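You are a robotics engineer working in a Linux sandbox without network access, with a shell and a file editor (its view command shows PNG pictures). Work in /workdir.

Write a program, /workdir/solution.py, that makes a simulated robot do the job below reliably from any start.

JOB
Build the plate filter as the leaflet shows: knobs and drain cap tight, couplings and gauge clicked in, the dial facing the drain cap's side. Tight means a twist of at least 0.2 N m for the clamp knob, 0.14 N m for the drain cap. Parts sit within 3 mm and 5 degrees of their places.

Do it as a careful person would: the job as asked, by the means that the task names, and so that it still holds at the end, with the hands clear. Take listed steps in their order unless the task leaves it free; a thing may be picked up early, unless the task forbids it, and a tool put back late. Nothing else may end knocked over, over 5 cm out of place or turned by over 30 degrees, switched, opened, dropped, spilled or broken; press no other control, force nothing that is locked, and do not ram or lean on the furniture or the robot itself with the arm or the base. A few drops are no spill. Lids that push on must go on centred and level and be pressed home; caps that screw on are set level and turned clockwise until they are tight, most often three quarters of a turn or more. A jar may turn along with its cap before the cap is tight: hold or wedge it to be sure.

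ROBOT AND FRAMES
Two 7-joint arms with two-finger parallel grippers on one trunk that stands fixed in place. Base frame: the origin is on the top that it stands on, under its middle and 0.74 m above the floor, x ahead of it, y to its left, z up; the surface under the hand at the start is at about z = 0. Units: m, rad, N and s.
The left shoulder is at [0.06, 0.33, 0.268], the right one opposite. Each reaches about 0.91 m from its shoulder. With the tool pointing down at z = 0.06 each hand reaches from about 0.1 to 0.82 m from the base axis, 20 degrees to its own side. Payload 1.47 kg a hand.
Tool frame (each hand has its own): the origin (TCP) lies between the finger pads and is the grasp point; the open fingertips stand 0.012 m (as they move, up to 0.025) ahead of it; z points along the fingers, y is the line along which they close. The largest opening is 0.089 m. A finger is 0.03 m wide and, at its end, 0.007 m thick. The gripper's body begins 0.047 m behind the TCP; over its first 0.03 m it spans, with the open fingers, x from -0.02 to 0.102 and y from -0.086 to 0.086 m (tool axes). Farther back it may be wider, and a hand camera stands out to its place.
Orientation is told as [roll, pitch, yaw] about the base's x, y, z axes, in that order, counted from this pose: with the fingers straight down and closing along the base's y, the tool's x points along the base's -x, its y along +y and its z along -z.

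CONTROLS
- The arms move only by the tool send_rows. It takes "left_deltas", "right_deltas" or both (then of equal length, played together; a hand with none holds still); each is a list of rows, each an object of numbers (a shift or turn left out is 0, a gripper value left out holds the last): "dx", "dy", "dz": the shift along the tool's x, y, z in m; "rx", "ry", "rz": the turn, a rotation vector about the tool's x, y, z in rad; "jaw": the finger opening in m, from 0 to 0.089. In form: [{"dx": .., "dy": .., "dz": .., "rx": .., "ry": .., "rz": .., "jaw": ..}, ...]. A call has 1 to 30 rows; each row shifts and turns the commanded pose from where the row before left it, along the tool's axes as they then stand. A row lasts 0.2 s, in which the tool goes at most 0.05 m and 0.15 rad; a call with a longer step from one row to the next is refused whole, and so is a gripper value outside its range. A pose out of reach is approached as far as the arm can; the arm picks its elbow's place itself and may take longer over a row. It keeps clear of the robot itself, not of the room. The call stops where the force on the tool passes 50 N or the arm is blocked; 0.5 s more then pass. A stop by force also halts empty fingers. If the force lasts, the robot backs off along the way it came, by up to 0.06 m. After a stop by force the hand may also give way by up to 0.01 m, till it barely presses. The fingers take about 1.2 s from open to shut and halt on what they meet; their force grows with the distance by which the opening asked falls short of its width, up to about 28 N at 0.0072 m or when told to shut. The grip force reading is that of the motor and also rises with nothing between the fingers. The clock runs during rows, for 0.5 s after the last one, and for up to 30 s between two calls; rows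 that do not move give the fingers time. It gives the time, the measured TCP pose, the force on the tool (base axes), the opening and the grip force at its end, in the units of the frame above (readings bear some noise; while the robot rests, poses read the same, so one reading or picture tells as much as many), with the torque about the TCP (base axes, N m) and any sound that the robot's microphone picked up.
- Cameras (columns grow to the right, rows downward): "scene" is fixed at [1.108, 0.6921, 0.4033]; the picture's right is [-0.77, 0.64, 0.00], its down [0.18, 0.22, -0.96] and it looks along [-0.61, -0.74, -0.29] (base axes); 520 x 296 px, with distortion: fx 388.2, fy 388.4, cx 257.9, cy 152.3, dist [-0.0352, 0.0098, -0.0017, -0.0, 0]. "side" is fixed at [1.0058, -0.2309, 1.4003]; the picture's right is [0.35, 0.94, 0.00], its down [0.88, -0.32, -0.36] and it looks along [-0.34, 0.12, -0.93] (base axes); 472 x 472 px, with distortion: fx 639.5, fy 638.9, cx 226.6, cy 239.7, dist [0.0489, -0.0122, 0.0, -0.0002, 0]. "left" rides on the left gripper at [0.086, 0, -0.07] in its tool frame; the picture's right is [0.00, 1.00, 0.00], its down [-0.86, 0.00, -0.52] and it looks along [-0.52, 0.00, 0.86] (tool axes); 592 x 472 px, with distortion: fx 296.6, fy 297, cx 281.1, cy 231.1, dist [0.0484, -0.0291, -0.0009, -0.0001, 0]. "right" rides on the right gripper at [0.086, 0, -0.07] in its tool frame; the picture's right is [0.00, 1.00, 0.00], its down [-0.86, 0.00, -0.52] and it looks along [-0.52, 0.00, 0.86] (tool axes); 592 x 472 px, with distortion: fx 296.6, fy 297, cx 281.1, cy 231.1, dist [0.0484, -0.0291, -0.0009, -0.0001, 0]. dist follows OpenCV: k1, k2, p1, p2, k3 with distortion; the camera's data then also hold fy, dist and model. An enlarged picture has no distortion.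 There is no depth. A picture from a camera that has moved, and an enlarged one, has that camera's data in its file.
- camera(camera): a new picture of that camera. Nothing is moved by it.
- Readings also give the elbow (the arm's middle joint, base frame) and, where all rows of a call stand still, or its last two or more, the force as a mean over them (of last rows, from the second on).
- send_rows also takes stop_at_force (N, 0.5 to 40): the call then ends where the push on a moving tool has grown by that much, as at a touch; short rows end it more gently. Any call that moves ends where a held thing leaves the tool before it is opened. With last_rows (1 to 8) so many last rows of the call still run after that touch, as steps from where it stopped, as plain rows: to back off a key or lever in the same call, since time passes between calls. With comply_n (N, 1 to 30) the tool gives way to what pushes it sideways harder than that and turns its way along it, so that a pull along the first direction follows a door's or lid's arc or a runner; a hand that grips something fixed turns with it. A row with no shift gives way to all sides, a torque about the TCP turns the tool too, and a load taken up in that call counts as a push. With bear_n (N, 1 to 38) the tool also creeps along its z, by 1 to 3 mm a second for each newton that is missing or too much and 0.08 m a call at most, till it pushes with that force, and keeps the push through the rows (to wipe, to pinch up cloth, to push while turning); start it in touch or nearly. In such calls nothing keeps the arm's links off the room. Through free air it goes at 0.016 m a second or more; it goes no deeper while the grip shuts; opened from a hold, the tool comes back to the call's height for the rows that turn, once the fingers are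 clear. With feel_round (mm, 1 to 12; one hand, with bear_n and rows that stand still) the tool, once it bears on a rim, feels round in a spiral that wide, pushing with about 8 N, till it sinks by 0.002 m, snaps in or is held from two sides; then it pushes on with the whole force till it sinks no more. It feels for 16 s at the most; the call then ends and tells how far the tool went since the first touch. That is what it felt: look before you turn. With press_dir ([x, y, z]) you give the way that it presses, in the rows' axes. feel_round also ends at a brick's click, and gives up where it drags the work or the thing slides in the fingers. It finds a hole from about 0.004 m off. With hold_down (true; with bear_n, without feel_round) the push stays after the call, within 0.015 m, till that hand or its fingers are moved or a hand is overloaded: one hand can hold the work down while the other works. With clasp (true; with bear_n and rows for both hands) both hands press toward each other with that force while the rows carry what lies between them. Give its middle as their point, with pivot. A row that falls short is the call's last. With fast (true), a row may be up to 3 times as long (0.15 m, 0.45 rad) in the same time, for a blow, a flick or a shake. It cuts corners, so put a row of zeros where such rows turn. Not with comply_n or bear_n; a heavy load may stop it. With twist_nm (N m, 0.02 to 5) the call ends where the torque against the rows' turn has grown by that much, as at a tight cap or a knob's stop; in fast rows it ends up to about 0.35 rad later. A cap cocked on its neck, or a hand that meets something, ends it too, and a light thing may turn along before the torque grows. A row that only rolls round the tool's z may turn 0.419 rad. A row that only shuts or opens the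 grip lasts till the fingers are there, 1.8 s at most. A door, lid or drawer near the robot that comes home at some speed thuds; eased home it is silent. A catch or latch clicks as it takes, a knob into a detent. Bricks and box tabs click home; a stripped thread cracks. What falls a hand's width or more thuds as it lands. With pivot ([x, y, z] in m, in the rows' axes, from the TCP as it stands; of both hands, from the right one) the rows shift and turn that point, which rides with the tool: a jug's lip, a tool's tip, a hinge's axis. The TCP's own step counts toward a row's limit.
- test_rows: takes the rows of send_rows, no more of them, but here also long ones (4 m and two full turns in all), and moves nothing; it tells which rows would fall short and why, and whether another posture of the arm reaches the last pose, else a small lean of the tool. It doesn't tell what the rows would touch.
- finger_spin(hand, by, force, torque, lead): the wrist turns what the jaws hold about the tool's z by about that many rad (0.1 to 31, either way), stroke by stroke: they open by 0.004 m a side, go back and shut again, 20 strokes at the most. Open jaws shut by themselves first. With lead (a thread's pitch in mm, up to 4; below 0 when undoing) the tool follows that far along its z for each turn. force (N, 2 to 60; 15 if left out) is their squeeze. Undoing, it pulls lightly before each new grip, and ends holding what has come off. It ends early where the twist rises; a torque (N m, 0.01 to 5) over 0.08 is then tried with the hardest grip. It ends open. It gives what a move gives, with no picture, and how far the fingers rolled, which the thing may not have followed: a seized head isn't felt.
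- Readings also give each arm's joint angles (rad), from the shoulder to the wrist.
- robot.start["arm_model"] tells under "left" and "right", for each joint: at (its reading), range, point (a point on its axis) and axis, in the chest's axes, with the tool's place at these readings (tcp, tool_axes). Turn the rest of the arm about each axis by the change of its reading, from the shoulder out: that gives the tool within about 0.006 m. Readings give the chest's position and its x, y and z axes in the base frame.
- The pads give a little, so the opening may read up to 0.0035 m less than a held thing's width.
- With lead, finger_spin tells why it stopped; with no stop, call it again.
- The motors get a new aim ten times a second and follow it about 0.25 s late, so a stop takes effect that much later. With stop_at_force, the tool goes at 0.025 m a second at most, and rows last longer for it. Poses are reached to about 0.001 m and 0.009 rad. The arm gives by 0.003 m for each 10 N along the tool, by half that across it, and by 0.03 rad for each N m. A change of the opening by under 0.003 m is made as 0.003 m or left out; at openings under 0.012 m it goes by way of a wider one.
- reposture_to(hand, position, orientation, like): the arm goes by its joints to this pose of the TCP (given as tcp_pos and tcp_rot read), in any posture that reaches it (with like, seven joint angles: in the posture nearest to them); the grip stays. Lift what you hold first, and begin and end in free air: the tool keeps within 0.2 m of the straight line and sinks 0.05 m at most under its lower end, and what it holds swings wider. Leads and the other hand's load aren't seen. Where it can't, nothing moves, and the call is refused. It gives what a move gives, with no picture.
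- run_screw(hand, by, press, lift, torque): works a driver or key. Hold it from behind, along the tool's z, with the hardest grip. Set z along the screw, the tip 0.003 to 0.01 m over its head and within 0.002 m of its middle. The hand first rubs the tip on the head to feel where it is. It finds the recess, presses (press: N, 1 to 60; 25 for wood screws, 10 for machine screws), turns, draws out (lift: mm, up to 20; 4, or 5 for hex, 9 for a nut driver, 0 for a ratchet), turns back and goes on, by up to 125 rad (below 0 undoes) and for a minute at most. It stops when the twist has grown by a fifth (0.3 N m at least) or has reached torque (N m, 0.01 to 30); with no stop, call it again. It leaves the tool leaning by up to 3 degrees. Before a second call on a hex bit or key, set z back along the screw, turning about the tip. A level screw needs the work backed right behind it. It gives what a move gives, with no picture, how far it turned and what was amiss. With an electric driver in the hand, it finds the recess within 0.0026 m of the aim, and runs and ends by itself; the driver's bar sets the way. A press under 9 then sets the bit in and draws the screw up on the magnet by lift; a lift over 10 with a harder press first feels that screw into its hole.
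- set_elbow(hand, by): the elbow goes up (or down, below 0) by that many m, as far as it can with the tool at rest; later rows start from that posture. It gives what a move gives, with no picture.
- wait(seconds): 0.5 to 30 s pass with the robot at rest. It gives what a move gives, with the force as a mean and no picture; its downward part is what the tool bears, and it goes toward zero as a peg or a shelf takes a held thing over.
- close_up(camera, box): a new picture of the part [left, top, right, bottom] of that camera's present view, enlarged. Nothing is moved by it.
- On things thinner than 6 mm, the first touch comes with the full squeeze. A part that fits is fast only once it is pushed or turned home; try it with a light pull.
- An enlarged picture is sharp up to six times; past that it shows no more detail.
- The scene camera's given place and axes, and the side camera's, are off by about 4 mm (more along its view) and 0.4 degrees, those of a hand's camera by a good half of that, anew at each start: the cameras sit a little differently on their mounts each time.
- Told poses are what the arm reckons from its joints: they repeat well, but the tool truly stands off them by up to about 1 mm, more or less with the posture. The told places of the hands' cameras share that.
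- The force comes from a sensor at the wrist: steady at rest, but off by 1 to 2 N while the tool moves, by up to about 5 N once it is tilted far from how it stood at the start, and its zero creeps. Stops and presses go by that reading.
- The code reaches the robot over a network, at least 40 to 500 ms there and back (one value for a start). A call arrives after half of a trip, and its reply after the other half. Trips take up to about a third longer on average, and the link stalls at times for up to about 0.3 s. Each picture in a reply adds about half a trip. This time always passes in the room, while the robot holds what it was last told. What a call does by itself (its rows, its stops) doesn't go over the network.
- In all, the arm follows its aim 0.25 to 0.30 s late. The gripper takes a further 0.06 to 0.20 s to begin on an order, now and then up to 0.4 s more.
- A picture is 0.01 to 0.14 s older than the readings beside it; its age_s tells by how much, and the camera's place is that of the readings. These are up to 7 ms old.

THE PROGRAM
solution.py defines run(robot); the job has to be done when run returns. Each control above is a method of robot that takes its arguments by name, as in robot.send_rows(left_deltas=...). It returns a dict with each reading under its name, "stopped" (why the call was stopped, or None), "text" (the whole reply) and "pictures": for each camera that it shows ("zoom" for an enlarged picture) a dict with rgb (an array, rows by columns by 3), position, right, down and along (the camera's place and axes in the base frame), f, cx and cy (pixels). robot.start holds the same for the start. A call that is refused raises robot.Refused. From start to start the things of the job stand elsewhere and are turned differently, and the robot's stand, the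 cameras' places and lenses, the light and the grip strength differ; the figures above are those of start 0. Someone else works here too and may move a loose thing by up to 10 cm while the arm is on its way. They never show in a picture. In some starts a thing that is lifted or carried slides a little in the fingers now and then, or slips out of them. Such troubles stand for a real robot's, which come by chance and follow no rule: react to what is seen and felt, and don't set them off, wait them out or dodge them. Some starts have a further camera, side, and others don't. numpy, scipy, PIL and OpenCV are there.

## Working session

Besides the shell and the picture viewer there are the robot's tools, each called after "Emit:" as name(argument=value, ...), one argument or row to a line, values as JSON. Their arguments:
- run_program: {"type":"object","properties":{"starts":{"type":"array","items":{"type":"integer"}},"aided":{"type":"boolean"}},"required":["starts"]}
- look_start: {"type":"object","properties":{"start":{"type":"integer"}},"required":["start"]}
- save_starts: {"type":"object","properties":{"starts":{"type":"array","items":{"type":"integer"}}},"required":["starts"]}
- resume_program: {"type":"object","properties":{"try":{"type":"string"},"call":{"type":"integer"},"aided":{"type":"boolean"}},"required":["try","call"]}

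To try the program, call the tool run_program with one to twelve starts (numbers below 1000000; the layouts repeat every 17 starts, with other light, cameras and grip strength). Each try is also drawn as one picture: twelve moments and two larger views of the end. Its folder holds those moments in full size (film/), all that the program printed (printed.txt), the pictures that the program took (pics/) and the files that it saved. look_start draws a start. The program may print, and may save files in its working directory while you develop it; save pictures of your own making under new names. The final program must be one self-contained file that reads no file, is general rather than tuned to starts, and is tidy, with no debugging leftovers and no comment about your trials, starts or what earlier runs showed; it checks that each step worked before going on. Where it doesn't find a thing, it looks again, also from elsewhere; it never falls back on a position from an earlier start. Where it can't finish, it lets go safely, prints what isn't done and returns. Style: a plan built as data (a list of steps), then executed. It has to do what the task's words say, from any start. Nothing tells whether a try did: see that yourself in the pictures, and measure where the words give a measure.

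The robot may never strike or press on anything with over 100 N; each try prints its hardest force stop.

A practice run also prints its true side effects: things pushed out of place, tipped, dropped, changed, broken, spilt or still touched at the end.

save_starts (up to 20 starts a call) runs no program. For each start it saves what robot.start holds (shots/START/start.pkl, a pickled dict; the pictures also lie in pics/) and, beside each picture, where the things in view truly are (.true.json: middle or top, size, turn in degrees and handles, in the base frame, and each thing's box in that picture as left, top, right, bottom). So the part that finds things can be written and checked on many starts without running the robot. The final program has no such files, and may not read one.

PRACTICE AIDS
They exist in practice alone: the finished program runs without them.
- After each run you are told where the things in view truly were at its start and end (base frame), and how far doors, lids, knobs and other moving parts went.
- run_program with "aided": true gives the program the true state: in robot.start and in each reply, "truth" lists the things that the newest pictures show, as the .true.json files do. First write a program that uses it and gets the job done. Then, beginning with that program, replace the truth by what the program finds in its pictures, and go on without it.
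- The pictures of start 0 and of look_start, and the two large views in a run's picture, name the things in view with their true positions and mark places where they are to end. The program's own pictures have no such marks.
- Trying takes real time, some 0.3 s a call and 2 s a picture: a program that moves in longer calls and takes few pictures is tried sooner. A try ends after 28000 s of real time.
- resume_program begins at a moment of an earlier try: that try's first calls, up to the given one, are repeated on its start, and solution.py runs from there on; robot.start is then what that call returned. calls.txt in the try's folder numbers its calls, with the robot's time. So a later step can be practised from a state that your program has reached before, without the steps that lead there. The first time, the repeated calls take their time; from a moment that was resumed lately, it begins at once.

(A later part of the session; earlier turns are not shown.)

Emit:
run_program(
  starts=[102,106,107,110,117,114,118,115,116,104,105,112],
  aided=true,
)

```text
start 102: the program ran to its end; ended at 1561 s after 1140 calls; force stops 0; side effects: none; picture: runs/040_start102/film.png
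truly, at the start (base frame, m): feed plate middle [0.535, -0.27, 0.021], turned 90.0 degrees; coarse pad middle [0.645, 0.23, 0.019], turned 90.0 degrees; drain plate middle [0.635, -0.415, 0.021], turned 90.0 degrees; coarse pad middle [0.565, 0.07, 0.019], turned 90.0 degrees; feed plate middle [0.435, -0.415, 0.021], turned 90.0 degrees; fine pad middle [0.645, 0.07, 0.019], turned 90.0 degrees; drain plate middle [0.635, -0.27, 0.021], turned 90.0 degrees; fine pad middle [0.565, 0.15, 0.019], turned 90.0 degrees; feed plate middle [0.535, -0.415, 0.021], turned 90.0 degrees; fine pad middle [0.645, 0.15, 0.019], turned 90.0 degrees; filter head middle [0.435, -0.27, 0.03], turned 90.0 degrees; clamp knob middle [0.709, 0.142, 0.015], turned 55.0 degrees; clamp knob middle [0.475, 0.163, 0.023], turned 49.0 degrees; inlet coupling middle [0.649, -0.007, 0.018], turned 124.0 degrees; outlet coupling middle [0.636, -0.074, 0.018], turned -36.0 degrees; drain cap middle [0.589, 0.289, 0.017], turned 161.0 degrees
truly, at the end (base frame, m): feed plate middle [0.499, -0.079, 0.044], turned 90.0 degrees; coarse pad middle [0.5, -0.081, 0.063], turned 63.0 degrees; drain plate middle [0.5, -0.08, 0.085], turned 90.0 degrees; coarse pad middle [0.5, -0.08, 0.049], turned 180.0 degrees; feed plate middle [0.5, -0.08, 0.099], turned 90.0 degrees; fine pad middle [0.499, -0.079, 0.105], turned 92.0 degrees; drain plate middle [0.5, -0.08, 0.057], turned 90.0 degrees; fine pad middle [0.499, -0.08, 0.077], turned 16.0 degrees; feed plate middle [0.5, -0.079, 0.071], turned 91.0 degrees; fine pad middle [0.501, -0.08, 0.091], turned 62.0 degrees; filter head middle [0.5, -0.08, 0.122], turned 90.0 degrees; clamp knob middle [0.5, -0.038, 0.136], turned -83.0 degrees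; clamp knob middle [0.5, -0.122, 0.137], turned 58.0 degrees; inlet coupling middle [0.566, -0.142, 0.055], turned -92.0 degrees; outlet coupling middle [0.566, -0.018, 0.055], turned 144.0 degrees; drain cap middle [0.566, -0.08, 0.038], turned -127.0 degrees
blue coupling in its port: the blue coupling slipped out of the fingers
DONE

start 106: the program ran to its end; ended at 1615 s after 1188 calls; force stops 0; side effects: none; picture: runs/040_start106/film.png
truly, at the start (base frame, m): feed plate middle [0.535, -0.27, 0.021], turned 90.0 degrees; coarse pad middle [0.645, 0.23, 0.019], turned 90.0 degrees; drain plate middle [0.635, -0.415, 0.021], turned 90.0 degrees; coarse pad middle [0.565, 0.07, 0.019], turned 90.0 degrees; feed plate middle [0.435, -0.415, 0.021], turned 90.0 degrees; fine pad middle [0.645, 0.07, 0.019], turned 90.0 degrees; drain plate middle [0.635, -0.27, 0.021], turned 90.0 degrees; fine pad middle [0.565, 0.15, 0.019], turned 90.0 degrees; feed plate middle [0.535, -0.415, 0.021], turned 90.0 degrees; fine pad middle [0.645, 0.15, 0.019], turned 90.0 degrees; filter head middle [0.435, -0.27, 0.03], turned 90.0 degrees; clamp knob middle [0.629, -0.091, 0.023], turned -22.0 degrees; clamp knob middle [0.305, 0.166, 0.015], turned 35.0 degrees; inlet coupling middle [0.629, -0.037, 0.018], turned -125.0 degrees; outlet coupling middle [0.388, 0.061, 0.018], turned -47.0 degrees; drain cap middle [0.527, 0.203, 0.017], turned 107.0 degrees
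truly, at the end (base frame, m): feed plate middle [0.5, -0.08, 0.044], turned 89.0 degrees; coarse pad middle [0.5, -0.08, 0.063], turned 92.0 degrees; drain plate middle [0.499, -0.079, 0.085], turned 90.0 degrees; coarse pad middle [0.499, -0.08, 0.049], turned 76.0 degrees; feed plate middle [0.499, -0.079, 0.099], turned -90.0 degrees; fine pad middle [0.499, -0.08, 0.105], turned 15.0 degrees; drain plate middle [0.5, -0.08, 0.057], turned 90.0 degrees; fine pad middle [0.5, -0.08, 0.077], turned 76.0 degrees; feed plate middle [0.499, -0.08, 0.071], turned 90.0 degrees; fine pad middle [0.5, -0.08, 0.091], turned 0.0 degrees; filter head middle [0.499, -0.08, 0.122], turned 90.0 degrees; clamp knob middle [0.499, -0.038, 0.136], turned -63.0 degrees; clamp knob middle [0.499, -0.122, 0.137], turned 24.0 degrees; inlet coupling middle [0.565, -0.142, 0.055], turned -76.0 degrees; outlet coupling middle [0.565, -0.018, 0.055], turned 69.0 degrees; drain cap middle [0.565, -0.08, 0.038], turned -177.0 degrees
blue coupling in its port: the fingers missed the blue coupling
DONE

start 107: the program ran to its end; ended at 1716 s after 1143 calls; force stops 0; side effects: none; picture: runs/040_start107/film.png
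truly, at the start (base frame, m): feed plate middle [0.535, -0.27, 0.021], turned 90.0 degrees; coarse pad middle [0.645, 0.23, 0.019], turned 90.0 degrees; drain plate middle [0.635, -0.415, 0.021], turned 90.0 degrees; coarse pad middle [0.565, 0.07, 0.019], turned 90.0 degrees; feed plate middle [0.435, -0.415, 0.021], turned 90.0 degrees; fine pad middle [0.645, 0.07, 0.019], turned 90.0 degrees; drain plate middle [0.635, -0.27, 0.021], turned 90.0 degrees; fine pad middle [0.565, 0.15, 0.019], turned 90.0 degrees; feed plate middle [0.535, -0.415, 0.021], turned 90.0 degrees; fine pad middle [0.645, 0.15, 0.019], turned 90.0 degrees; filter head middle [0.435, -0.27, 0.03], turned 90.0 degrees; clamp knob middle [0.382, -0.012, 0.023], turned 55.0 degrees; clamp knob middle [0.697, 0.059, 0.023], turned 170.0 degrees; inlet coupling middle [0.621, -0.018, 0.018], turned 6.0 degrees; outlet coupling middle [0.505, 0.097, 0.018], turned -169.0 degrees; drain cap middle [0.568, 0.276, 0.017], turned 69.0 degrees
truly, at the end (base frame, m): feed plate middle [0.501, -0.08, 0.044], turned 90.0 degrees; coarse pad middle [0.501, -0.08, 0.063], turned 92.0 degrees; drain plate middle [0.5, -0.081, 0.085], turned 90.0 degrees; coarse pad middle [0.501, -0.08, 0.049], turned -104.0 degrees; feed plate middle [0.5, -0.081, 0.099], turned 90.0 degrees; fine pad middle [0.5, -0.081, 0.105], turned 15.0 degrees; drain plate middle [0.501, -0.08, 0.057], turned 90.0 degrees; fine pad middle [0.5, -0.08, 0.077], turned 15.0 degrees; feed plate middle [0.5, -0.081, 0.071], turned 90.0 degrees; fine pad middle [0.5, -0.08, 0.091], turned 107.0 degrees; filter head middle [0.5, -0.08, 0.122], turned 90.0 degrees; clamp knob middle [0.5, -0.122, 0.137], turned -66.0 degrees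; clamp knob middle [0.5, -0.038, 0.136], turned 42.0 degrees; inlet coupling middle [0.566, -0.143, 0.055], turned -67.0 degrees; outlet coupling middle [0.566, -0.018, 0.055], turned 93.0 degrees; drain cap middle [0.566, -0.08, 0.038], turned 132.0 degrees
DONE

start 110: the program ran to its end; ended at 1782 s after 1264 calls; force stops 0; side effects: none; picture: runs/040_start110/film.png
truly, at the start (base frame, m): feed plate middle [0.535, -0.17, 0.021], turned 90.0 degrees; coarse pad middle [0.645, 0.33, 0.019], turned 90.0 degrees; drain plate middle [0.635, -0.315, 0.021], turned 90.0 degrees; coarse pad middle [0.565, 0.17, 0.019], turned 90.0 degrees; feed plate middle [0.435, -0.315, 0.021], turned 90.0 degrees; fine pad middle [0.645, 0.17, 0.019], turned 90.0 degrees; drain plate middle [0.635, -0.17, 0.021], turned 90.0 degrees; fine pad middle [0.565, 0.25, 0.019], turned 90.0 degrees; feed plate middle [0.535, -0.315, 0.021], turned 90.0 degrees; fine pad middle [0.645, 0.25, 0.019], turned 90.0 degrees; filter head middle [0.419, -0.188, 0.029], turned -160.0 degrees; clamp knob middle [0.663, 0.1, 0.023], turned 118.0 degrees; clamp knob middle [0.406, 0.068, 0.023], turned -5.0 degrees; inlet coupling middle [0.465, 0.187, 0.018], turned 35.0 degrees; outlet coupling middle [0.438, 0.242, 0.018], turned 66.0 degrees; drain cap middle [0.622, 0.389, 0.017], turned -67.0 degrees
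truly, at the end (base frame, m): feed plate middle [0.501, 0.02, 0.071], turned 90.0 degrees; coarse pad middle [0.5, 0.019, 0.063], turned 76.0 degrees; drain plate middle [0.5, 0.019, 0.057], turned 90.0 degrees; coarse pad middle [0.501, 0.019, 0.049], turned 0.0 degrees; feed plate middle [0.5, 0.02, 0.099], turned 90.0 degrees; fine pad middle [0.5, 0.02, 0.105], turned 165.0 degrees; drain plate middle [0.501, 0.02, 0.085], turned 90.0 degrees; fine pad middle [0.5, 0.02, 0.077], turned -116.0 degrees; feed plate middle [0.5, 0.02, 0.044], turned 90.0 degrees; fine pad middle [0.5, 0.021, 0.091], turned 165.0 degrees; filter head middle [0.5, 0.02, 0.122], turned -90.0 degrees; clamp knob middle [0.5, 0.062, 0.136], turned -7.0 degrees; clamp knob middle [0.5, -0.022, 0.136], turned -114.0 degrees; inlet coupling middle [0.566, -0.042, 0.055], turned 45.0 degrees; outlet coupling middle [0.566, 0.082, 0.055], turned 22.0 degrees; drain cap middle [0.566, 0.02, 0.038], turned -63.0 degrees
head on the stack: the head slipped out of the fingers
DONE

start 117: the program ran to its end; ended at 1516 s after 1111 calls; force stops 0; side effects: none; picture: runs/040_start117/film.png
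truly, at the start (base frame, m): feed plate middle [0.535, -0.17, 0.021], turned 90.0 degrees; coarse pad middle [0.645, 0.33, 0.019], turned 90.0 degrees; drain plate middle [0.635, -0.315, 0.021], turned 90.0 degrees; coarse pad middle [0.565, 0.17, 0.019], turned 90.0 degrees; feed plate middle [0.435, -0.315, 0.021], turned 90.0 degrees; fine pad middle [0.645, 0.17, 0.019], turned 90.0 degrees; drain plate middle [0.635, -0.17, 0.021], turned 90.0 degrees; fine pad middle [0.565, 0.25, 0.019], turned 90.0 degrees; feed plate middle [0.535, -0.315, 0.021], turned 90.0 degrees; fine pad middle [0.645, 0.25, 0.019], turned 90.0 degrees; filter head middle [0.435, -0.17, 0.03], turned 90.0 degrees; clamp knob middle [0.453, 0.236, 0.023], turned -123.0 degrees; clamp knob middle [0.653, 0.021, 0.023], turned 65.0 degrees; inlet coupling middle [0.378, 0.188, 0.018], turned -80.0 degrees; outlet coupling middle [0.394, 0.11, 0.018], turned -3.0 degrees; drain cap middle [0.497, 0.294, 0.017], turned -63.0 degrees
truly, at the end (base frame, m): feed plate middle [0.5, 0.02, 0.071], turned 89.0 degrees; coarse pad middle [0.5, 0.021, 0.063], turned 165.0 degrees; drain plate middle [0.5, 0.021, 0.057], turned 90.0 degrees; coarse pad middle [0.5, 0.02, 0.049], turned 77.0 degrees; feed plate middle [0.5, 0.02, 0.099], turned 90.0 degrees; fine pad middle [0.499, 0.02, 0.105], turned 1.0 degrees; drain plate middle [0.5, 0.021, 0.085], turned 90.0 degrees; fine pad middle [0.5, 0.02, 0.077], turned 77.0 degrees; feed plate middle [0.501, 0.02, 0.044], turned 90.0 degrees; fine pad middle [0.5, 0.02, 0.091], turned 76.0 degrees; filter head middle [0.5, 0.02, 0.122], turned 90.0 degrees; clamp knob middle [0.5, -0.021, 0.137], turned 141.0 degrees; clamp knob middle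 [0.5, 0.063, 0.136], turned -90.0 degrees; inlet coupling middle [0.566, -0.041, 0.055], turned 60.0 degrees; outlet coupling middle [0.566, 0.083, 0.055], turned 104.0 degrees; drain cap middle [0.566, 0.021, 0.038], turned -59.0 degrees
DONE

start 114: the program ran to its end; ended at 1932 s after 1356 calls; force stops 0; side effects: none; picture: runs/040_start114/film.png
truly, at the start (base frame, m): feed plate middle [0.535, -0.07, 0.021], turned 90.0 degrees; coarse pad middle [0.645, 0.43, 0.019], turned 90.0 degrees; drain plate middle [0.635, -0.215, 0.021], turned 90.0 degrees; coarse pad middle [0.565, 0.27, 0.019], turned 90.0 degrees; feed plate middle [0.435, -0.215, 0.021], turned 90.0 degrees; fine pad middle [0.645, 0.27, 0.019], turned 90.0 degrees; drain plate middle [0.635, -0.07, 0.021], turned 90.0 degrees; fine pad middle [0.565, 0.35, 0.019], turned 90.0 degrees; feed plate middle [0.535, -0.215, 0.021], turned 90.0 degrees; fine pad middle [0.645, 0.35, 0.019], turned 90.0 degrees; filter head middle [0.398, -0.02, 0.027], turned -76.0 degrees; clamp knob middle [0.378, 0.107, 0.023], turned -170.0 degrees; clamp knob middle [0.681, 0.191, 0.023], turned 163.0 degrees; inlet coupling middle [0.434, 0.248, 0.018], turned -87.0 degrees; outlet coupling middle [0.636, 0.157, 0.018], turned -71.0 degrees; drain cap middle [0.519, 0.416, 0.017], turned 12.0 degrees
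truly, at the end (base frame, m): feed plate middle [0.499, 0.12, 0.071], turned 90.0 degrees; coarse pad middle [0.5, 0.121, 0.063], turned 121.0 degrees; drain plate middle [0.5, 0.12, 0.057], turned 90.0 degrees; coarse pad middle [0.5, 0.12, 0.049], turned 76.0 degrees; feed plate middle [0.5, 0.12, 0.099], turned 90.0 degrees; fine pad middle [0.5, 0.12, 0.091], turned -45.0 degrees; drain plate middle [0.5, 0.121, 0.085], turned 90.0 degrees; fine pad middle [0.5, 0.12, 0.077], turned 30.0 degrees; feed plate middle [0.5, 0.12, 0.044], turned 90.0 degrees; fine pad middle [0.501, 0.119, 0.105], turned -45.0 degrees; filter head middle [0.5, 0.12, 0.122], turned -90.0 degrees; clamp knob middle [0.5, 0.078, 0.136], turned -161.0 degrees; clamp knob middle [0.5, 0.162, 0.136], turned 77.0 degrees; inlet coupling middle [0.566, 0.058, 0.055], turned -68.0 degrees; outlet coupling middle [0.566, 0.182, 0.055], turned 131.0 degrees; drain cap middle [0.566, 0.12, 0.038], turned 12.0 degrees
layer 1: feed plate on the rods: the feed plate slipped out of the fingers
layer 1: feed plate on the rods: the feed plate slipped out of the fingers
layer 5: feed plate on the rods: the feed plate slipped out of the fingers
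DONE

start 118: the program ran to its end; ended at 1831 s after 1249 calls; force stops 1, the hardest at 50 N; side effects: none; picture: runs/040_start118/film.png
truly, at the start (base frame, m): feed plate middle [0.535, -0.17, 0.021], turned 90.0 degrees; coarse pad middle [0.645, 0.33, 0.019], turned 90.0 degrees; drain plate middle [0.635, -0.315, 0.021], turned 90.0 degrees; coarse pad middle [0.565, 0.17, 0.019], turned 90.0 degrees; feed plate middle [0.435, -0.315, 0.021], turned 90.0 degrees; fine pad middle [0.645, 0.17, 0.019], turned 90.0 degrees; drain plate middle [0.635, -0.17, 0.021], turned 90.0 degrees; fine pad middle [0.565, 0.25, 0.019], turned 90.0 degrees; feed plate middle [0.535, -0.315, 0.021], turned 90.0 degrees; fine pad middle [0.645, 0.25, 0.019], turned 90.0 degrees; filter head middle [0.392, -0.181, 0.027], turned -94.0 degrees; clamp knob middle [0.373, 0.123, 0.023], turned 160.0 degrees; clamp knob middle [0.46, 0.145, 0.023], turned 43.0 degrees; inlet coupling middle [0.438, 0.232, 0.018], turned -53.0 degrees; outlet coupling middle [0.406, -0.011, 0.018], turned 64.0 degrees; drain cap middle [0.552, 0.374, 0.017], turned 44.0 degrees
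truly, at the end (base frame, m): feed plate middle [0.499, 0.02, 0.071], turned 90.0 degrees; coarse pad middle [0.5, 0.022, 0.063], turned 77.0 degrees; drain plate middle [0.499, 0.021, 0.057], turned 90.0 degrees; coarse pad middle [0.499, 0.021, 0.049], turned 79.0 degrees; feed plate middle [0.499, 0.02, 0.099], turned 90.0 degrees; fine pad middle [0.499, 0.02, 0.105], turned 76.0 degrees; drain plate middle [0.499, 0.02, 0.085], turned 90.0 degrees; fine pad middle [0.499, 0.021, 0.077], turned -118.0 degrees; feed plate middle [0.499, 0.02, 0.044], turned 90.0 degrees; fine pad middle [0.499, 0.021, 0.091], turned 165.0 degrees; filter head middle [0.499, 0.02, 0.122], turned -90.0 degrees; clamp knob middle [0.5, -0.022, 0.137], turned 74.0 degrees; clamp knob middle [0.5, 0.062, 0.136], turned -59.0 degrees; inlet coupling middle [0.565, -0.042, 0.055], turned -70.0 degrees; outlet coupling middle [0.565, 0.083, 0.055], turned 67.0 degrees; drain cap middle [0.566, 0.02, 0.038], turned 44.0 degrees
DONE

start 115: the program ran to its end; ended at 1869 s after 1159 calls; force stops 0; side effects: none; picture: runs/040_start115/film.png
truly, at the start (base frame, m): feed plate middle [0.535, -0.27, 0.021], turned 90.0 degrees; coarse pad middle [0.645, 0.23, 0.019], turned 90.0 degrees; drain plate middle [0.635, -0.415, 0.021], turned 90.0 degrees; coarse pad middle [0.565, 0.07, 0.019], turned 90.0 degrees; feed plate middle [0.435, -0.415, 0.021], turned 90.0 degrees; fine pad middle [0.645, 0.07, 0.019], turned 90.0 degrees; drain plate middle [0.635, -0.27, 0.021], turned 90.0 degrees; fine pad middle [0.565, 0.15, 0.019], turned 90.0 degrees; feed plate middle [0.535, -0.415, 0.021], turned 90.0 degrees; fine pad middle [0.645, 0.15, 0.019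], turned 90.0 degrees; filter head middle [0.43, -0.308, 0.028], turned 8.0 degrees; clamp knob middle [0.681, -0.083, 0.023], turned 128.0 degrees; clamp knob middle [0.488, 0.079, 0.023], turned 48.0 degrees; inlet coupling middle [0.391, -0.094, 0.018], turned 59.0 degrees; outlet coupling middle [0.625, -0.013, 0.018], turned 15.0 degrees; drain cap middle [0.531, 0.205, 0.017], turned 162.0 degrees
truly, at the end (base frame, m): feed plate middle [0.5, -0.08, 0.044], turned 90.0 degrees; coarse pad middle [0.5, -0.08, 0.063], turned 92.0 degrees; drain plate middle [0.5, -0.08, 0.085], turned 90.0 degrees; coarse pad middle [0.5, -0.08, 0.049], turned 76.0 degrees; feed plate middle [0.499, -0.08, 0.099], turned 90.0 degrees; fine pad middle [0.5, -0.081, 0.104], turned -15.0 degrees; drain plate middle [0.5, -0.079, 0.057], turned 90.0 degrees; fine pad middle [0.5, -0.08, 0.077], turned -14.0 degrees; feed plate middle [0.5, -0.08, 0.071], turned 90.0 degrees; fine pad middle [0.5, -0.081, 0.091], turned 30.0 degrees; filter head middle [0.5, -0.079, 0.122], turned 90.0 degrees; clamp knob middle [0.5, -0.038, 0.136], turned 47.0 degrees; clamp knob middle [0.5, -0.122, 0.136], turned -75.0 degrees; inlet coupling middle [0.566, -0.142, 0.055], turned -99.0 degrees; outlet coupling middle [0.566, -0.018, 0.055], turned 71.0 degrees; drain cap middle [0.566, -0.08, 0.038], turned 163.0 degrees
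first knob on its rod: the fingers missed the knob
DONE

start 116: the program ran to its end; ended at 1522 s after 1107 calls; force stops 0; side effects: none; picture: runs/040_start116/film.png
truly, at the start (base frame, m): feed plate middle [0.535, -0.27, 0.021], turned 90.0 degrees; coarse pad middle [0.645, 0.23, 0.019], turned 90.0 degrees; drain plate middle [0.635, -0.415, 0.021], turned 90.0 degrees; coarse pad middle [0.565, 0.07, 0.019], turned 90.0 degrees; feed plate middle [0.435, -0.415, 0.021], turned 90.0 degrees; fine pad middle [0.645, 0.07, 0.019], turned 90.0 degrees; drain plate middle [0.635, -0.27, 0.021], turned 90.0 degrees; fine pad middle [0.565, 0.15, 0.019], turned 90.0 degrees; feed plate middle [0.535, -0.415, 0.021], turned 90.0 degrees; fine pad middle [0.645, 0.15, 0.019], turned 90.0 degrees; filter head middle [0.41, -0.278, 0.028], turned 174.0 degrees; clamp knob middle [0.428, -0.039, 0.023], turned 82.0 degrees; clamp knob middle [0.485, 0.14, 0.023], turned 90.0 degrees; inlet coupling middle [0.725, 0.151, 0.01], turned 2.0 degrees; outlet coupling middle [0.422, 0.014, 0.018], turned -43.0 degrees; drain cap middle [0.515, 0.211, 0.017], turned -78.0 degrees
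truly, at the end (base frame, m): feed plate middle [0.5, -0.081, 0.044], turned 90.0 degrees; coarse pad middle [0.5, -0.081, 0.063], turned 109.0 degrees; drain plate middle [0.5, -0.08, 0.085], turned 90.0 degrees; coarse pad middle [0.5, -0.081, 0.049], turned 76.0 degrees; feed plate middle [0.499, -0.081, 0.099], turned 90.0 degrees; fine pad middle [0.499, -0.081, 0.105], turned 0.0 degrees; drain plate middle [0.5, -0.081, 0.057], turned 90.0 degrees; fine pad middle [0.501, -0.081, 0.077], turned 76.0 degrees; feed plate middle [0.5, -0.081, 0.071], turned 90.0 degrees; fine pad middle [0.5, -0.081, 0.091], turned 15.0 degrees; filter head middle [0.5, -0.081, 0.122], turned 90.0 degrees; clamp knob middle [0.5, -0.038, 0.136], turned -121.0 degrees; clamp knob middle [0.5, -0.122, 0.137], turned -3.0 degrees; inlet coupling middle [0.566, -0.142, 0.055], turned 155.0 degrees; outlet coupling middle [0.565, -0.018, 0.055], turned 90.0 degrees; drain cap middle [0.566, -0.08, 0.038], turned -77.0 degrees
DONE

start 104: the program ran to its end; ended at 1762 s after 1119 calls; force stops 1, the hardest at 50 N; side effects: none; picture: runs/040_start104/film.png
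truly, at the start (base frame, m): feed plate middle [0.485, -0.17, 0.021], turned 90.0 degrees; coarse pad middle [0.595, 0.33, 0.019], turned 90.0 degrees; drain plate middle [0.585, -0.315, 0.021], turned 90.0 degrees; coarse pad middle [0.515, 0.17, 0.019], turned 90.0 degrees; feed plate middle [0.385, -0.315, 0.021], turned 90.0 degrees; fine pad middle [0.595, 0.17, 0.019], turned 90.0 degrees; drain plate middle [0.585, -0.17, 0.021], turned 90.0 degrees; fine pad middle [0.515, 0.25, 0.019], turned 90.0 degrees; feed plate middle [0.485, -0.315, 0.021], turned 90.0 degrees; fine pad middle [0.595, 0.25, 0.019], turned 90.0 degrees; filter head middle [0.339, -0.195, 0.026], turned -90.0 degrees; clamp knob middle [0.593, 0.114, 0.023], turned 156.0 degrees; clamp knob middle [0.325, -0.002, 0.023], turned 15.0 degrees; inlet coupling middle [0.379, 0.124, 0.018], turned 97.0 degrees; outlet coupling middle [0.405, 0.264, 0.018], turned 94.0 degrees; drain cap middle [0.479, 0.336, 0.017], turned -80.0 degrees
truly, at the end (base frame, m): feed plate middle [0.45, 0.02, 0.044], turned 90.0 degrees; coarse pad middle [0.45, 0.02, 0.063], turned 76.0 degrees; drain plate middle [0.45, 0.021, 0.085], turned 90.0 degrees; coarse pad middle [0.45, 0.02, 0.049], turned 77.0 degrees; feed plate middle [0.45, 0.021, 0.099], turned 90.0 degrees; fine pad middle [0.449, 0.02, 0.105], turned 76.0 degrees; drain plate middle [0.45, 0.021, 0.057], turned 90.0 degrees; fine pad middle [0.45, 0.02, 0.077], turned 0.0 degrees; feed plate middle [0.45, 0.02, 0.071], turned 90.0 degrees; fine pad middle [0.45, 0.02, 0.091], turned 77.0 degrees; filter head middle [0.449, 0.02, 0.122], turned -90.0 degrees; clamp knob middle [0.45, 0.062, 0.136], turned 43.0 degrees; clamp knob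 middle [0.45, -0.022, 0.137], turned -110.0 degrees; inlet coupling middle [0.516, -0.042, 0.055], turned -88.0 degrees; outlet coupling middle [0.516, 0.082, 0.055], turned 119.0 degrees; drain cap middle [0.516, 0.02, 0.038], turned -170.0 degrees
drain cap on the drain: the fingers missed the drain cap
DONE

start 105: the program ran to its end; ended at 1774 s after 1136 calls; force stops 0; side effects: none; picture: runs/040_start105/film.png
truly, at the start (base frame, m): feed plate middle [0.535, -0.17, 0.021], turned 90.0 degrees; coarse pad middle [0.645, 0.33, 0.019], turned 90.0 degrees; drain plate middle [0.635, -0.315, 0.021], turned 90.0 degrees; coarse pad middle [0.565, 0.17, 0.019], turned 90.0 degrees; feed plate middle [0.435, -0.315, 0.021], turned 90.0 degrees; fine pad middle [0.645, 0.17, 0.019], turned 90.0 degrees; drain plate middle [0.635, -0.17, 0.021], turned 90.0 degrees; fine pad middle [0.565, 0.25, 0.019], turned 90.0 degrees; feed plate middle [0.535, -0.315, 0.021], turned 90.0 degrees; fine pad middle [0.645, 0.25, 0.019], turned 90.0 degrees; filter head middle [0.425, -0.187, 0.03], turned -77.0 degrees; clamp knob middle [0.385, 0.09, 0.023], turned 133.0 degrees; clamp knob middle [0.459, 0.157, 0.023], turned -118.0 degrees; inlet coupling middle [0.613, 0.061, 0.018], turned -110.0 degrees; outlet coupling middle [0.719, 0.226, 0.01], turned 52.0 degrees; drain cap middle [0.514, 0.386, 0.017], turned -110.0 degrees
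truly, at the end (base frame, m): feed plate middle [0.5, 0.019, 0.071], turned 90.0 degrees; coarse pad middle [0.5, 0.02, 0.063], turned -119.0 degrees; drain plate middle [0.5, 0.02, 0.085], turned 90.0 degrees; coarse pad middle [0.5, 0.02, 0.049], turned 76.0 degrees; feed plate middle [0.499, 0.02, 0.099], turned 90.0 degrees; fine pad middle [0.499, 0.02, 0.105], turned 30.0 degrees; drain plate middle [0.501, 0.02, 0.057], turned 90.0 degrees; fine pad middle [0.5, 0.02, 0.077], turned 165.0 degrees; feed plate middle [0.501, 0.02, 0.044], turned 90.0 degrees; fine pad middle [0.5, 0.02, 0.091], turned 91.0 degrees; filter head middle [0.499, 0.02, 0.122], turned -90.0 degrees; clamp knob middle [0.5, -0.022, 0.136], turned -8.0 degrees; clamp knob middle [0.5, 0.062, 0.136], turned 119.0 degrees; inlet coupling middle [0.566, -0.042, 0.055], turned -109.0 degrees; outlet coupling middle [0.566, 0.082, 0.055], turned -156.0 degrees; drain cap middle [0.566, 0.02, 0.038], turned -109.0 degrees
DONE

start 112: the program ran to its end; ended at 1548 s after 1149 calls; force stops 1, the hardest at 50 N; side effects: none; picture: runs/040_start112/film.png
truly, at the start (base frame, m): feed plate middle [0.535, -0.27, 0.021], turned 90.0 degrees; coarse pad middle [0.645, 0.23, 0.019], turned 90.0 degrees; drain plate middle [0.635, -0.415, 0.021], turned 90.0 degrees; coarse pad middle [0.565, 0.07, 0.019], turned 90.0 degrees; feed plate middle [0.435, -0.415, 0.021], turned 90.0 degrees; fine pad middle [0.645, 0.07, 0.019], turned 90.0 degrees; drain plate middle [0.635, -0.27, 0.021], turned 90.0 degrees; fine pad middle [0.565, 0.15, 0.019], turned 90.0 degrees; feed plate middle [0.535, -0.415, 0.021], turned 90.0 degrees; fine pad middle [0.645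, 0.15, 0.019], turned 90.0 degrees; filter head middle [0.435, -0.239, 0.03], turned -63.0 degrees; clamp knob middle [0.435, 0.071, 0.023], turned -67.0 degrees; clamp knob middle [0.315, 0.164, 0.015], turned 3.0 degrees; inlet coupling middle [0.635, -0.062, 0.018], turned -100.0 degrees; outlet coupling middle [0.394, -0.061, 0.018], turned 82.0 degrees; drain cap middle [0.549, 0.211, 0.017], turned -91.0 degrees
truly, at the end (base frame, m): feed plate middle [0.5, -0.081, 0.044], turned 90.0 degrees; coarse pad middle [0.5, -0.08, 0.063], turned 69.0 degrees; drain plate middle [0.501, -0.08, 0.085], turned 90.0 degrees; coarse pad middle [0.501, -0.08, 0.049], turned 76.0 degrees; feed plate middle [0.5, -0.079, 0.099], turned 90.0 degrees; fine pad middle [0.5, -0.08, 0.105], turned 11.0 degrees; drain plate middle [0.5, -0.08, 0.057], turned 90.0 degrees; fine pad middle [0.5, -0.08, 0.077], turned -8.0 degrees; feed plate middle [0.5, -0.08, 0.071], turned 90.0 degrees; fine pad middle [0.5, -0.081, 0.091], turned 65.0 degrees; filter head middle [0.5, -0.08, 0.122], turned -89.0 degrees; clamp knob middle [0.5, -0.122, 0.137], turned 174.0 degrees; clamp knob middle [0.5, -0.038, 0.136], turned -145.0 degrees; inlet coupling middle [0.566, -0.142, 0.055], turned -64.0 degrees; outlet coupling middle [0.566, -0.018, 0.055], turned 104.0 degrees; drain cap middle [0.566, -0.08, 0.038], turned -27.0 degrees
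layer 2: coarse pad in its plate: the coarse pad slipped out of the fingers
DONE
```

```bash
cd /workdir && cat build.py && python build.py && wc -l solution.py && sed -n 1,400p solution.py
```

```text
import glob,sys
src=''.join(open(f).read() for f in sorted(glob.glob('/workdir/src/*.py')))
open('/workdir/solution.py','w').write(src)
print(src.count('\n'),'lines')
2244 lines
2244 solution.py
import itertools
from dataclasses import dataclass, replace
from functools import cached_property

import cv2
import numpy as np
from scipy.spatial import KDTree
from scipy.spatial.distance import cdist
from scipy.spatial.transform import Rotation

MM = 0.001
X, Y, Z = np.eye(3)
LEVEL = X + Y


# ---------------------------------------------------------------- geometry

def unit(v):
    return v / np.maximum(np.linalg.norm(v, axis=-1, keepdims=True), 1e-12)


def turn(rotvec):
    return Rotation.from_rotvec(rotvec).as_matrix()


def rotvec_of(R):
    return Rotation.from_matrix(R).as_rotvec()


def frame(R=np.eye(3), p=(0, 0, 0)):
    T = np.eye(4)
    T[:3, :3], T[:3, 3] = R, p
    return T


def shifted(T, by):
    return frame(T[:3, :3], T[:3, 3] + by)


def raised(T, by):
    return shifted(T, Z * by)


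def spun(T, angle):
    """A pose turned about its own z."""
    return T @ frame(turn(Z * angle))


def inverse(T):
    return frame(T[:3, :3].T, -T[:3, :3].T @ T[:3, 3])


def apply(T, points):
    return np.asarray(points) @ T[:3, :3].T + T[:3, 3]


def heading(angle):
    return np.array([np.cos(angle), np.sin(angle), 0.0])


def wrapped(angle):
    return (angle + np.pi) % (2 * np.pi) - np.pi


def angle_between(a, b):
    return float(np.arccos(np.clip(unit(a) @ unit(b), -1, 1)))


def swing(a, b):
    """The shortest rotation that takes direction a to direction b."""
    return turn(unit(np.cross(a, b)) * angle_between(a, b))


def axes_from(z, y):
    """Right-handed axes with this z, and a y as near as can be to the one given."""
    x = unit(np.cross(y, z))
    return np.column_stack([x, np.cross(unit(z), x), unit(z)])


def flat_distance(a, b):
    return float(np.hypot(a[0] - b[0], a[1] - b[1]))


def spread(count, whole=2 * np.pi):
    return np.arange(count) * whole / count


# ---------------------------------------------------------------- shapes of the kit

def circle(radius, centre=(0, 0), lobes=0, depth=0.0):
    a = np.linspace(0, 2 * np.pi, int(np.clip(radius * 3.3, 20, 72)), endpoint=False)
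    r = radius + depth * np.cos(lobes * a)
    return np.column_stack([r * np.cos(a), r * np.sin(a)]) + centre


def lozenge(waist, end, span, count=96):
    """Outline round a middle circle and two end circles that lie on the y axis."""
    points = np.vstack([circle(waist), circle(end, (0, span)), circle(end, (0, -span))])
    hull = points[cv2.convexHull(points.astype(np.float32), returnPoints=False)[:, 0]]
    hull = np.vstack([hull, hull[:1]])
    run = np.concatenate([[0], np.cumsum(np.linalg.norm(np.diff(hull, axis=0), axis=1))])
    at = np.linspace(0, run[-1], count, endpoint=False)
    return np.column_stack([np.interp(at, run, hull[:, k]) for k in (0, 1)])


def rectangle(x0, x1, y0, y1, per_side=14):
    corners = np.array([(x0, y0), (x1, y0), (x1, y1), (x0, y1), (x0, y0)], float)
    return np.vstack([np.linspace(a, b, per_side, endpoint=False) for a, b in itertools.pairwise(corners)])


class Shape:
    """A thing as solids and visible edges. It is described in mm, z up as built, and kept in m."""

    def __init__(self, middle, rough=0.0):
        self.middle, self.rough = Z * middle * MM, rough * MM      # rough: how far the true edges stray from these
        self.cones, self.prisms, self.bores = [], [], []
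        self.points, self.tangents, self.skin = np.empty((0, 3)), np.empty((0, 3)), np.empty((0, 3))

    def edge(self, outline, height, place=np.eye(4)):
        points = apply(place, np.column_stack([outline, np.full(len(outline), height)]) * MM)
        self.points = np.vstack([self.points, points])
        self.tangents = np.vstack([self.tangents, unit(np.roll(points, -1, 0) - np.roll(points, 1, 0))])
        return self

    def cone(self, r0, h0, r1, h1, place=np.eye(4), outlined=True):
        self.cones.append((place, r0 * MM, h0 * MM, r1 * MM, h1 * MM, outlined))
        for t in np.linspace(0, 1, 2 + int((h1 - h0) / 5)):
            ring = circle(r0 + t * (r1 - r0))[::2]
            ring = np.column_stack([ring, np.full(len(ring), h0 + t * (h1 - h0))])
            self.skin = np.vstack([self.skin, apply(place, ring * MM)])
        return self

    def bore(self, radius, height, centre=(0, 0)):
        """A hole's edge at the bottom of its chamfer."""
        self.bores.append((np.array(centre) * MM, radius * MM, height * MM))
        return self.edge(circle(radius, centre), height)

    def prism(self, outline, h0, h1):
        side = np.roll(outline, -1, 0) - outline
        normals = unit(np.column_stack([side[:, 1], -side[:, 0]]))
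        normals *= np.sign(np.sum(normals * (outline - outline.mean(0)), axis=1))[:, None]
        normals = np.unique(normals[::3].round(5), axis=0)
        self.prisms.append((normals, np.max(outline @ normals.T, axis=0) * MM, h0 * MM, h1 * MM))
        for h in (h0, h1):
            self.skin = np.vstack([self.skin, np.column_stack([outline, np.full(len(outline), h)]) * MM])
        return self

    @cached_property
    def reach(self):
        """The radius of a ball round the middle that holds it all."""
        return np.linalg.norm(self.skin - self.middle, axis=1).max()

    @cached_property
    def top(self):
        return self.skin[:, 2].max()

    def distance(self, points):
        """Signed distance from the solids, short rather than long near their corners."""
        d = np.full(points.shape[:-1], np.inf)
        for place, r0, h0, r1, h1, _ in self.cones:
            q = (points - place[:3, 3]) @ place[:3, :3]
            h = q[..., 2]
            side = np.hypot(q[..., 0], q[..., 1]) - (r0 + (r1 - r0) * np.clip((h - h0) / (h1 - h0), 0, 1))
            d = np.minimum(d, np.maximum(side, np.maximum(h0 - h, h - h1)))
        level, h = points.reshape(-1, 3)[:, :2].T, points[..., 2]
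        for normals, offsets, h0, h1 in self.prisms:
            side = (normals @ level - offsets[:, None]).max(axis=0).reshape(h.shape)
            d = np.minimum(d, np.maximum(side, np.maximum(h0 - h, h - h1)))
        return d

    def hides(self, points, eye, skip=0.5 * MM):
        steps = np.concatenate([skip * 1.7 ** np.arange(5), np.arange(7, 75, 4) * MM])
        rays = points[:, None] + unit(eye - points)[:, None] * steps[None, :, None]
        inside = self.distance(rays) < -0.12 * MM
        for centre, radius, height in self.bores:
            rise = rays[..., 2] - height
            inside &= (rise < 0) | (np.linalg.norm(rays[..., :2] - centre, axis=-1) > radius + rise)
        return np.any(inside, axis=1)

    def edges_from(self, eye):
        """All edge points with their tangents: the fixed edges, and the outlines of the round parts."""
        points, tangents = [self.points], [self.tangents]
        for place, r0, h0, r1, h1, outlined in self.cones:
            e = (eye - place[:3, 3]) @ place[:3, :3]
            slope = (r1 - r0) / (h1 - h0)
            cosine = (r0 + slope * (e[2] - h0)) / max(np.hypot(e[0], e[1]), 1e-9)
            if not outlined or abs(cosine) > 0.9:
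                continue
            count = int(np.clip((h1 - h0) / (1.6 * MM), 2, 20))
            t = (np.arange(count)[:, None] + 0.5) / count
            for sign in (-1, 1):
                out = heading(np.arctan2(e[1], e[0]) + sign * np.arccos(cosine))
                a, b = apply(place, [out * r0 + Z * h0, out * r1 + Z * h1])
                points.append(a + t * (b - a))
                tangents.append(np.tile(unit(b - a), (count, 1)))
        return np.vstack(points), np.vstack(tangents)


def at(x, y):
    return frame(p=(x * MM, y * MM, 0))


ROD_SPAN, ROD_TOP, PEDESTAL_TOP = 42, 125, 29.7
PORT_X, PORT_SPAN, PORT_TOP, NIPPLE_TOP, BASE_TOP = 66, 62, 36.5, 32.5, 21
LAYER, PLATE_FLOOR, HEAD_THICKNESS, HEAD_TOP, PLUG = 14, 8, 14, 30, 14.2
MAT = (-130, 200, -420, 420)
MAT_THICKNESS = 8
SIDEWAYS = frame(turn(Y * np.pi / 2), Z * 54 * MM)


def base_shape():
    """The base, from the mat's top midway between the rods; x points to the drain's side."""
    s = Shape(20)
    for outline, foot, top in ((rectangle(-37.6, 85.4, -83.5, 83.5), 0, BASE_TOP),
                               (rectangle(-27.8, 27.8, -55.8, 55.8), BASE_TOP, PEDESTAL_TOP)):
        s.prism(outline, foot, top - 0.8).edge(outline, top - 0.7)
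    for side in (-1, 1):
        port, rod = at(PORT_X, side * PORT_SPAN), at(0, side * ROD_SPAN)
        s.cone(10.9, BASE_TOP, 10.9, PORT_TOP, port).edge(circle(10.9), PORT_TOP, port).edge(circle(10.9), BASE_TOP, port)
        s.bore(5.4, PORT_TOP - 1.5, (PORT_X, side * PORT_SPAN))
        s.cone(3.8, PEDESTAL_TOP, 3.8, ROD_TOP - 1.2, rod).edge(circle(3), ROD_TOP, rod)
    nipple = at(PORT_X, 0)
    s.cone(8, BASE_TOP, 8, NIPPLE_TOP - 1, nipple)
    return s.edge(circle(6.75), NIPPLE_TOP, nipple).edge(circle(4), NIPPLE_TOP, nipple)


def mat_shape():
    """The mat with its cups, pad pedestals and plate rails, in the base's frame."""
    s = Shape(0).prism(rectangle(*MAT, per_side=150), -MAT_THICKNESS, 0)
    for x, y in ((-90, 150), (-90, 220), (-50, 310)):
        s.cone(10, 0, 10, 16, at(x, y))
    for x, y in ((65, 150), (65, 230), (145, 150), (145, 230), (145, 310)):
        s.cone(16, 0, 16, 8, at(x, y))
    for x, y, side in itertools.product((-65, 35, 135), (-335, -190), (-24, 24)):
        s.prism(rectangle(x - 26, x + 26, y + side - 2.5, y + side + 2.5, per_side=9), 0, 7)
    return s


def room_shape():
    """What the hands keep out of: the bench top, the higher bench at the left, the clutter at the back right."""
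    s = Shape(0).prism(rectangle(-700, 245, -900, 700, per_side=3), -60, -MAT_THICKNESS)
    s.prism(rectangle(-700, 500, 505, 1200, per_side=60), -60, 175)
    s.prism(rectangle(-700, 500, 560, 1200, per_side=60), 175, 250)
    return s.prism(rectangle(-400, -145, -600, -290, per_side=24), -10, 70)


def leaflet_shape():
    """The leaflet's board, upright on the middle of its lower edge, facing x."""
    s = Shape(150)
    for h in range(0, 297, 27):
        s.prism(rectangle(-12, 0, -210, 210, per_side=24), h, h + 27)
    s.prisms = [s.prisms[0][:2] + (0, 297 * MM)]
    return s


def flange(thickness, middle):
    outline = lozenge(27.9, 11.9, ROD_SPAN)
    s = Shape(middle).prism(outline, 0, thickness).edge(outline, thickness - 0.3).edge(outline, 0.3)
    for side in (-1, 1):
        s.edge(circle(4.7, (0, side * ROD_SPAN)), thickness)
    return s


def plate_shape():
    s = flange(PLATE_FLOOR, 5).cone(27.5, PLATE_FLOOR, 27.5, 10.5, outlined=False)
    return s.edge(circle(27.8), 10.8).edge(circle(25.2), 11)


def head_shape():
    s = flange(HEAD_THICKNESS, 10).cone(11, HEAD_THICKNESS, 11, HEAD_TOP)
    return s.edge(circle(11), HEAD_TOP).edge(circle(6.8), HEAD_TOP).bore(5.4, HEAD_TOP - 1.5)


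def pad_shape():
    return Shape(3).cone(22.9, 0.7, 22.9, 5.3).edge(circle(22.9), 5.3).edge(circle(22.9), 0.7)


def knob_shape():
    s = Shape(20).cone(8.4, 0, 8.4, 19.5).cone(12.5, 19.5, 12.5, 29.5, outlined=False)
    s.edge(circle(8.4), 0).edge(circle(8.4), 3.5).edge(circle(12.4, lobes=6, depth=1.18), 30)
    for height in (19.5, 28.5):
        star = circle(13.9, lobes=6, depth=1.18)
        s.edge(star, height)
        s.skin = np.vstack([s.skin, s.points[-len(star):]])
    return s


def cap_shape():
    s = Shape(8.5, rough=0.5).cone(13.15, 0, 13.15, 15.6).cone(13.1, 15.6, 12, 16.9, outlined=False)
    for height in (0, 11, 15.6):
        s.edge(circle(13.1), height)
    return s.edge(circle(12.1), 16.9)


def plug(s):
    return s.cone(3.1, 0, 5, 2.9).cone(5, 2.9, 5, PLUG).edge(circle(3.1), 0)


def coupling_shape():
    s = plug(Shape(21.2, rough=0.3)).cone(9.95, 14.9, 9.95, 27.7).edge(circle(9.8), 14.8).edge(circle(9.8), 27.8)
    for height in (28, 35, 42):
        s.cone(5.1, height, 4.1, height + 7).edge(circle(5.1), height)
    return s.edge(circle(4.1), 49).edge(circle(2.9), 49)


def gauge_shape():
    """The gauge, its dial facing x."""
    s = plug(Shape(45)).cone(7.8, PLUG, 7.8, 35).edge(circle(7.8), PLUG).cone(20, -7.6, 20, 7.6, SIDEWAYS)
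    for side in (-1, 1):
        s.edge(circle(20), side * 7.6, SIDEWAYS).edge(circle(18.6), side * 9.1, SIDEWAYS)
    return s


BASE, MAT_SHAPE, ROOM, LEAFLET = base_shape(), mat_shape(), room_shape(), leaflet_shape()
LEAFLET_LEAN, LEAFLET_EDGE = frame(turn(-Y * np.radians(30))), np.array([(0, y, 297) for y in range(-210, 211, 14)]) * MM


@dataclass(eq=False)
class Kind:
    name: str
    family: str
    shape: Shape
    count: int
    colours: tuple        # what it may look like, in the light and in the shade
    cues: tuple           # sets of colours whose patches lead to it
    painted: tuple        # radius, foot and top (mm) of a stretch of the axis that has its colours
    blob: tuple           # least and greatest area (mm^2) of a patch that may be this kind


PLATE, PAD, COUPLING = plate_shape(), pad_shape(), coupling_shape()
LIGHT, DARK, AMBER = ("white", "steel"), ("grey", "black"), ("orange", "brown")
KINDS = {k.name: k for k in (
    Kind("feed plate", "plate", PLATE, 3, AMBER, (AMBER,), (22, 8, 9), (900, 9000)),
    Kind("drain plate", "plate", PLATE, 2, LIGHT, (LIGHT,), (22, 8, 9), (900, 9000)),
    Kind("coarse pad", "pad", PAD, 2, ("brown",), (("brown",),), (20, 5, 6), (500, 5000)),
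    Kind("fine pad", "pad", PAD, 3, LIGHT, (("white",), LIGHT), (20, 5, 6), (500, 5000)),
    Kind("head", "head", head_shape(), 1, LIGHT + DARK, (LIGHT, LIGHT + DARK), (24, 13, 14), (900, 9000)),
    Kind("knob", "knob", knob_shape(), 2, DARK + ("steel",), (DARK + ("steel",), ("shade",)), (11, 20, 30), (40, 1900)),
    Kind("drain cap", "cap", cap_shape(), 1, ("yellow",), (("yellow",),), (11, 5, 16), (200, 1600)),
    Kind("red coupling", "coupling", COUPLING, 1, ("red",), (("red",),), (8.5, 16, 26), (70, 900)),
    Kind("blue coupling", "coupling", COUPLING, 1, ("blue",), (("blue",),), (8.5, 16, 26), (70, 900)),
    Kind("gauge", "gauge", gauge_shape(), 1, ("yellow",), (("yellow",),), (5, 15, 30), (80, 900)),
)}


@dataclass(eq=False)
class Part:
    kind: Kind
    pose: np.ndarray
    score: float = 0.0

    @property
    def middle(self):
        return apply(self.pose, self.kind.shape.middle)


# ---------------------------------------------------------------- fitting shapes to pictures

def fingertip(opening):
    """How far the fingertips stand ahead of the TCP at this opening."""
    return float(np.sqrt(0.0547 ** 2 - (opening / 2 - 0.0095) ** 2)) - 0.0294


def finger_boxes(opening):
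    """The fingers and their links as (middle, half size) in the tool frame."""
    tip, w = fingertip(opening), opening / 2
    spans = [((-0.015, w, tip - 0.04), (0.015, w + 0.007, tip)),
             ((-0.009, w, tip - 0.04), (0.009, w + 0.013, tip - 0.007)),
             ((-0.014, w, -0.05), (0.014, w + 0.02, tip - 0.035)),
             ((-0.007, w, -0.08), (0.007, w + 0.046, tip - 0.05))]
    return [((np.add(lo, hi) / 2) * (1, side, 1), np.subtract(hi, lo) / 2) for lo, hi in spans for side in (-1, 1)]


def camera_pose(picture):
    axes = np.column_stack([picture["right"], picture["down"], picture["along"]])
    return frame(Rotation.from_matrix(axes).as_matrix(), picture["position"])


class View:
    """An undistorted picture of a hand camera, with the hand's pose and opening when it was taken."""

    def __init__(self, picture, mount_error, tool, opening, gains=1.0):
        self.rgb = np.asarray(picture["rgb"])
        self.f, self.centre = picture["f"], np.array([picture["cx"], picture["cy"]])
        self.told = camera_pose(picture)
        self.camera = self.told @ mount_error
        self.tool, self.opening = tool, opening
        self.tones = cv2.GaussianBlur(np.sqrt(self.rgb.astype(np.float32) + 4), (0, 0), 0.9)
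        self.in_the_way, self.gains, self.labels, self.maps = [], gains, None, None

    @property
    def eye(self):
        return self.camera[:3, 3]

    def project(self, points):
        q = apply(inverse(self.camera), points)
        depth = np.maximum(q[..., 2], 1e-3)
        return self.f * q[..., :2] / depth[..., None] + self.centre, depth

    def on_level(self, pixels, height):
```

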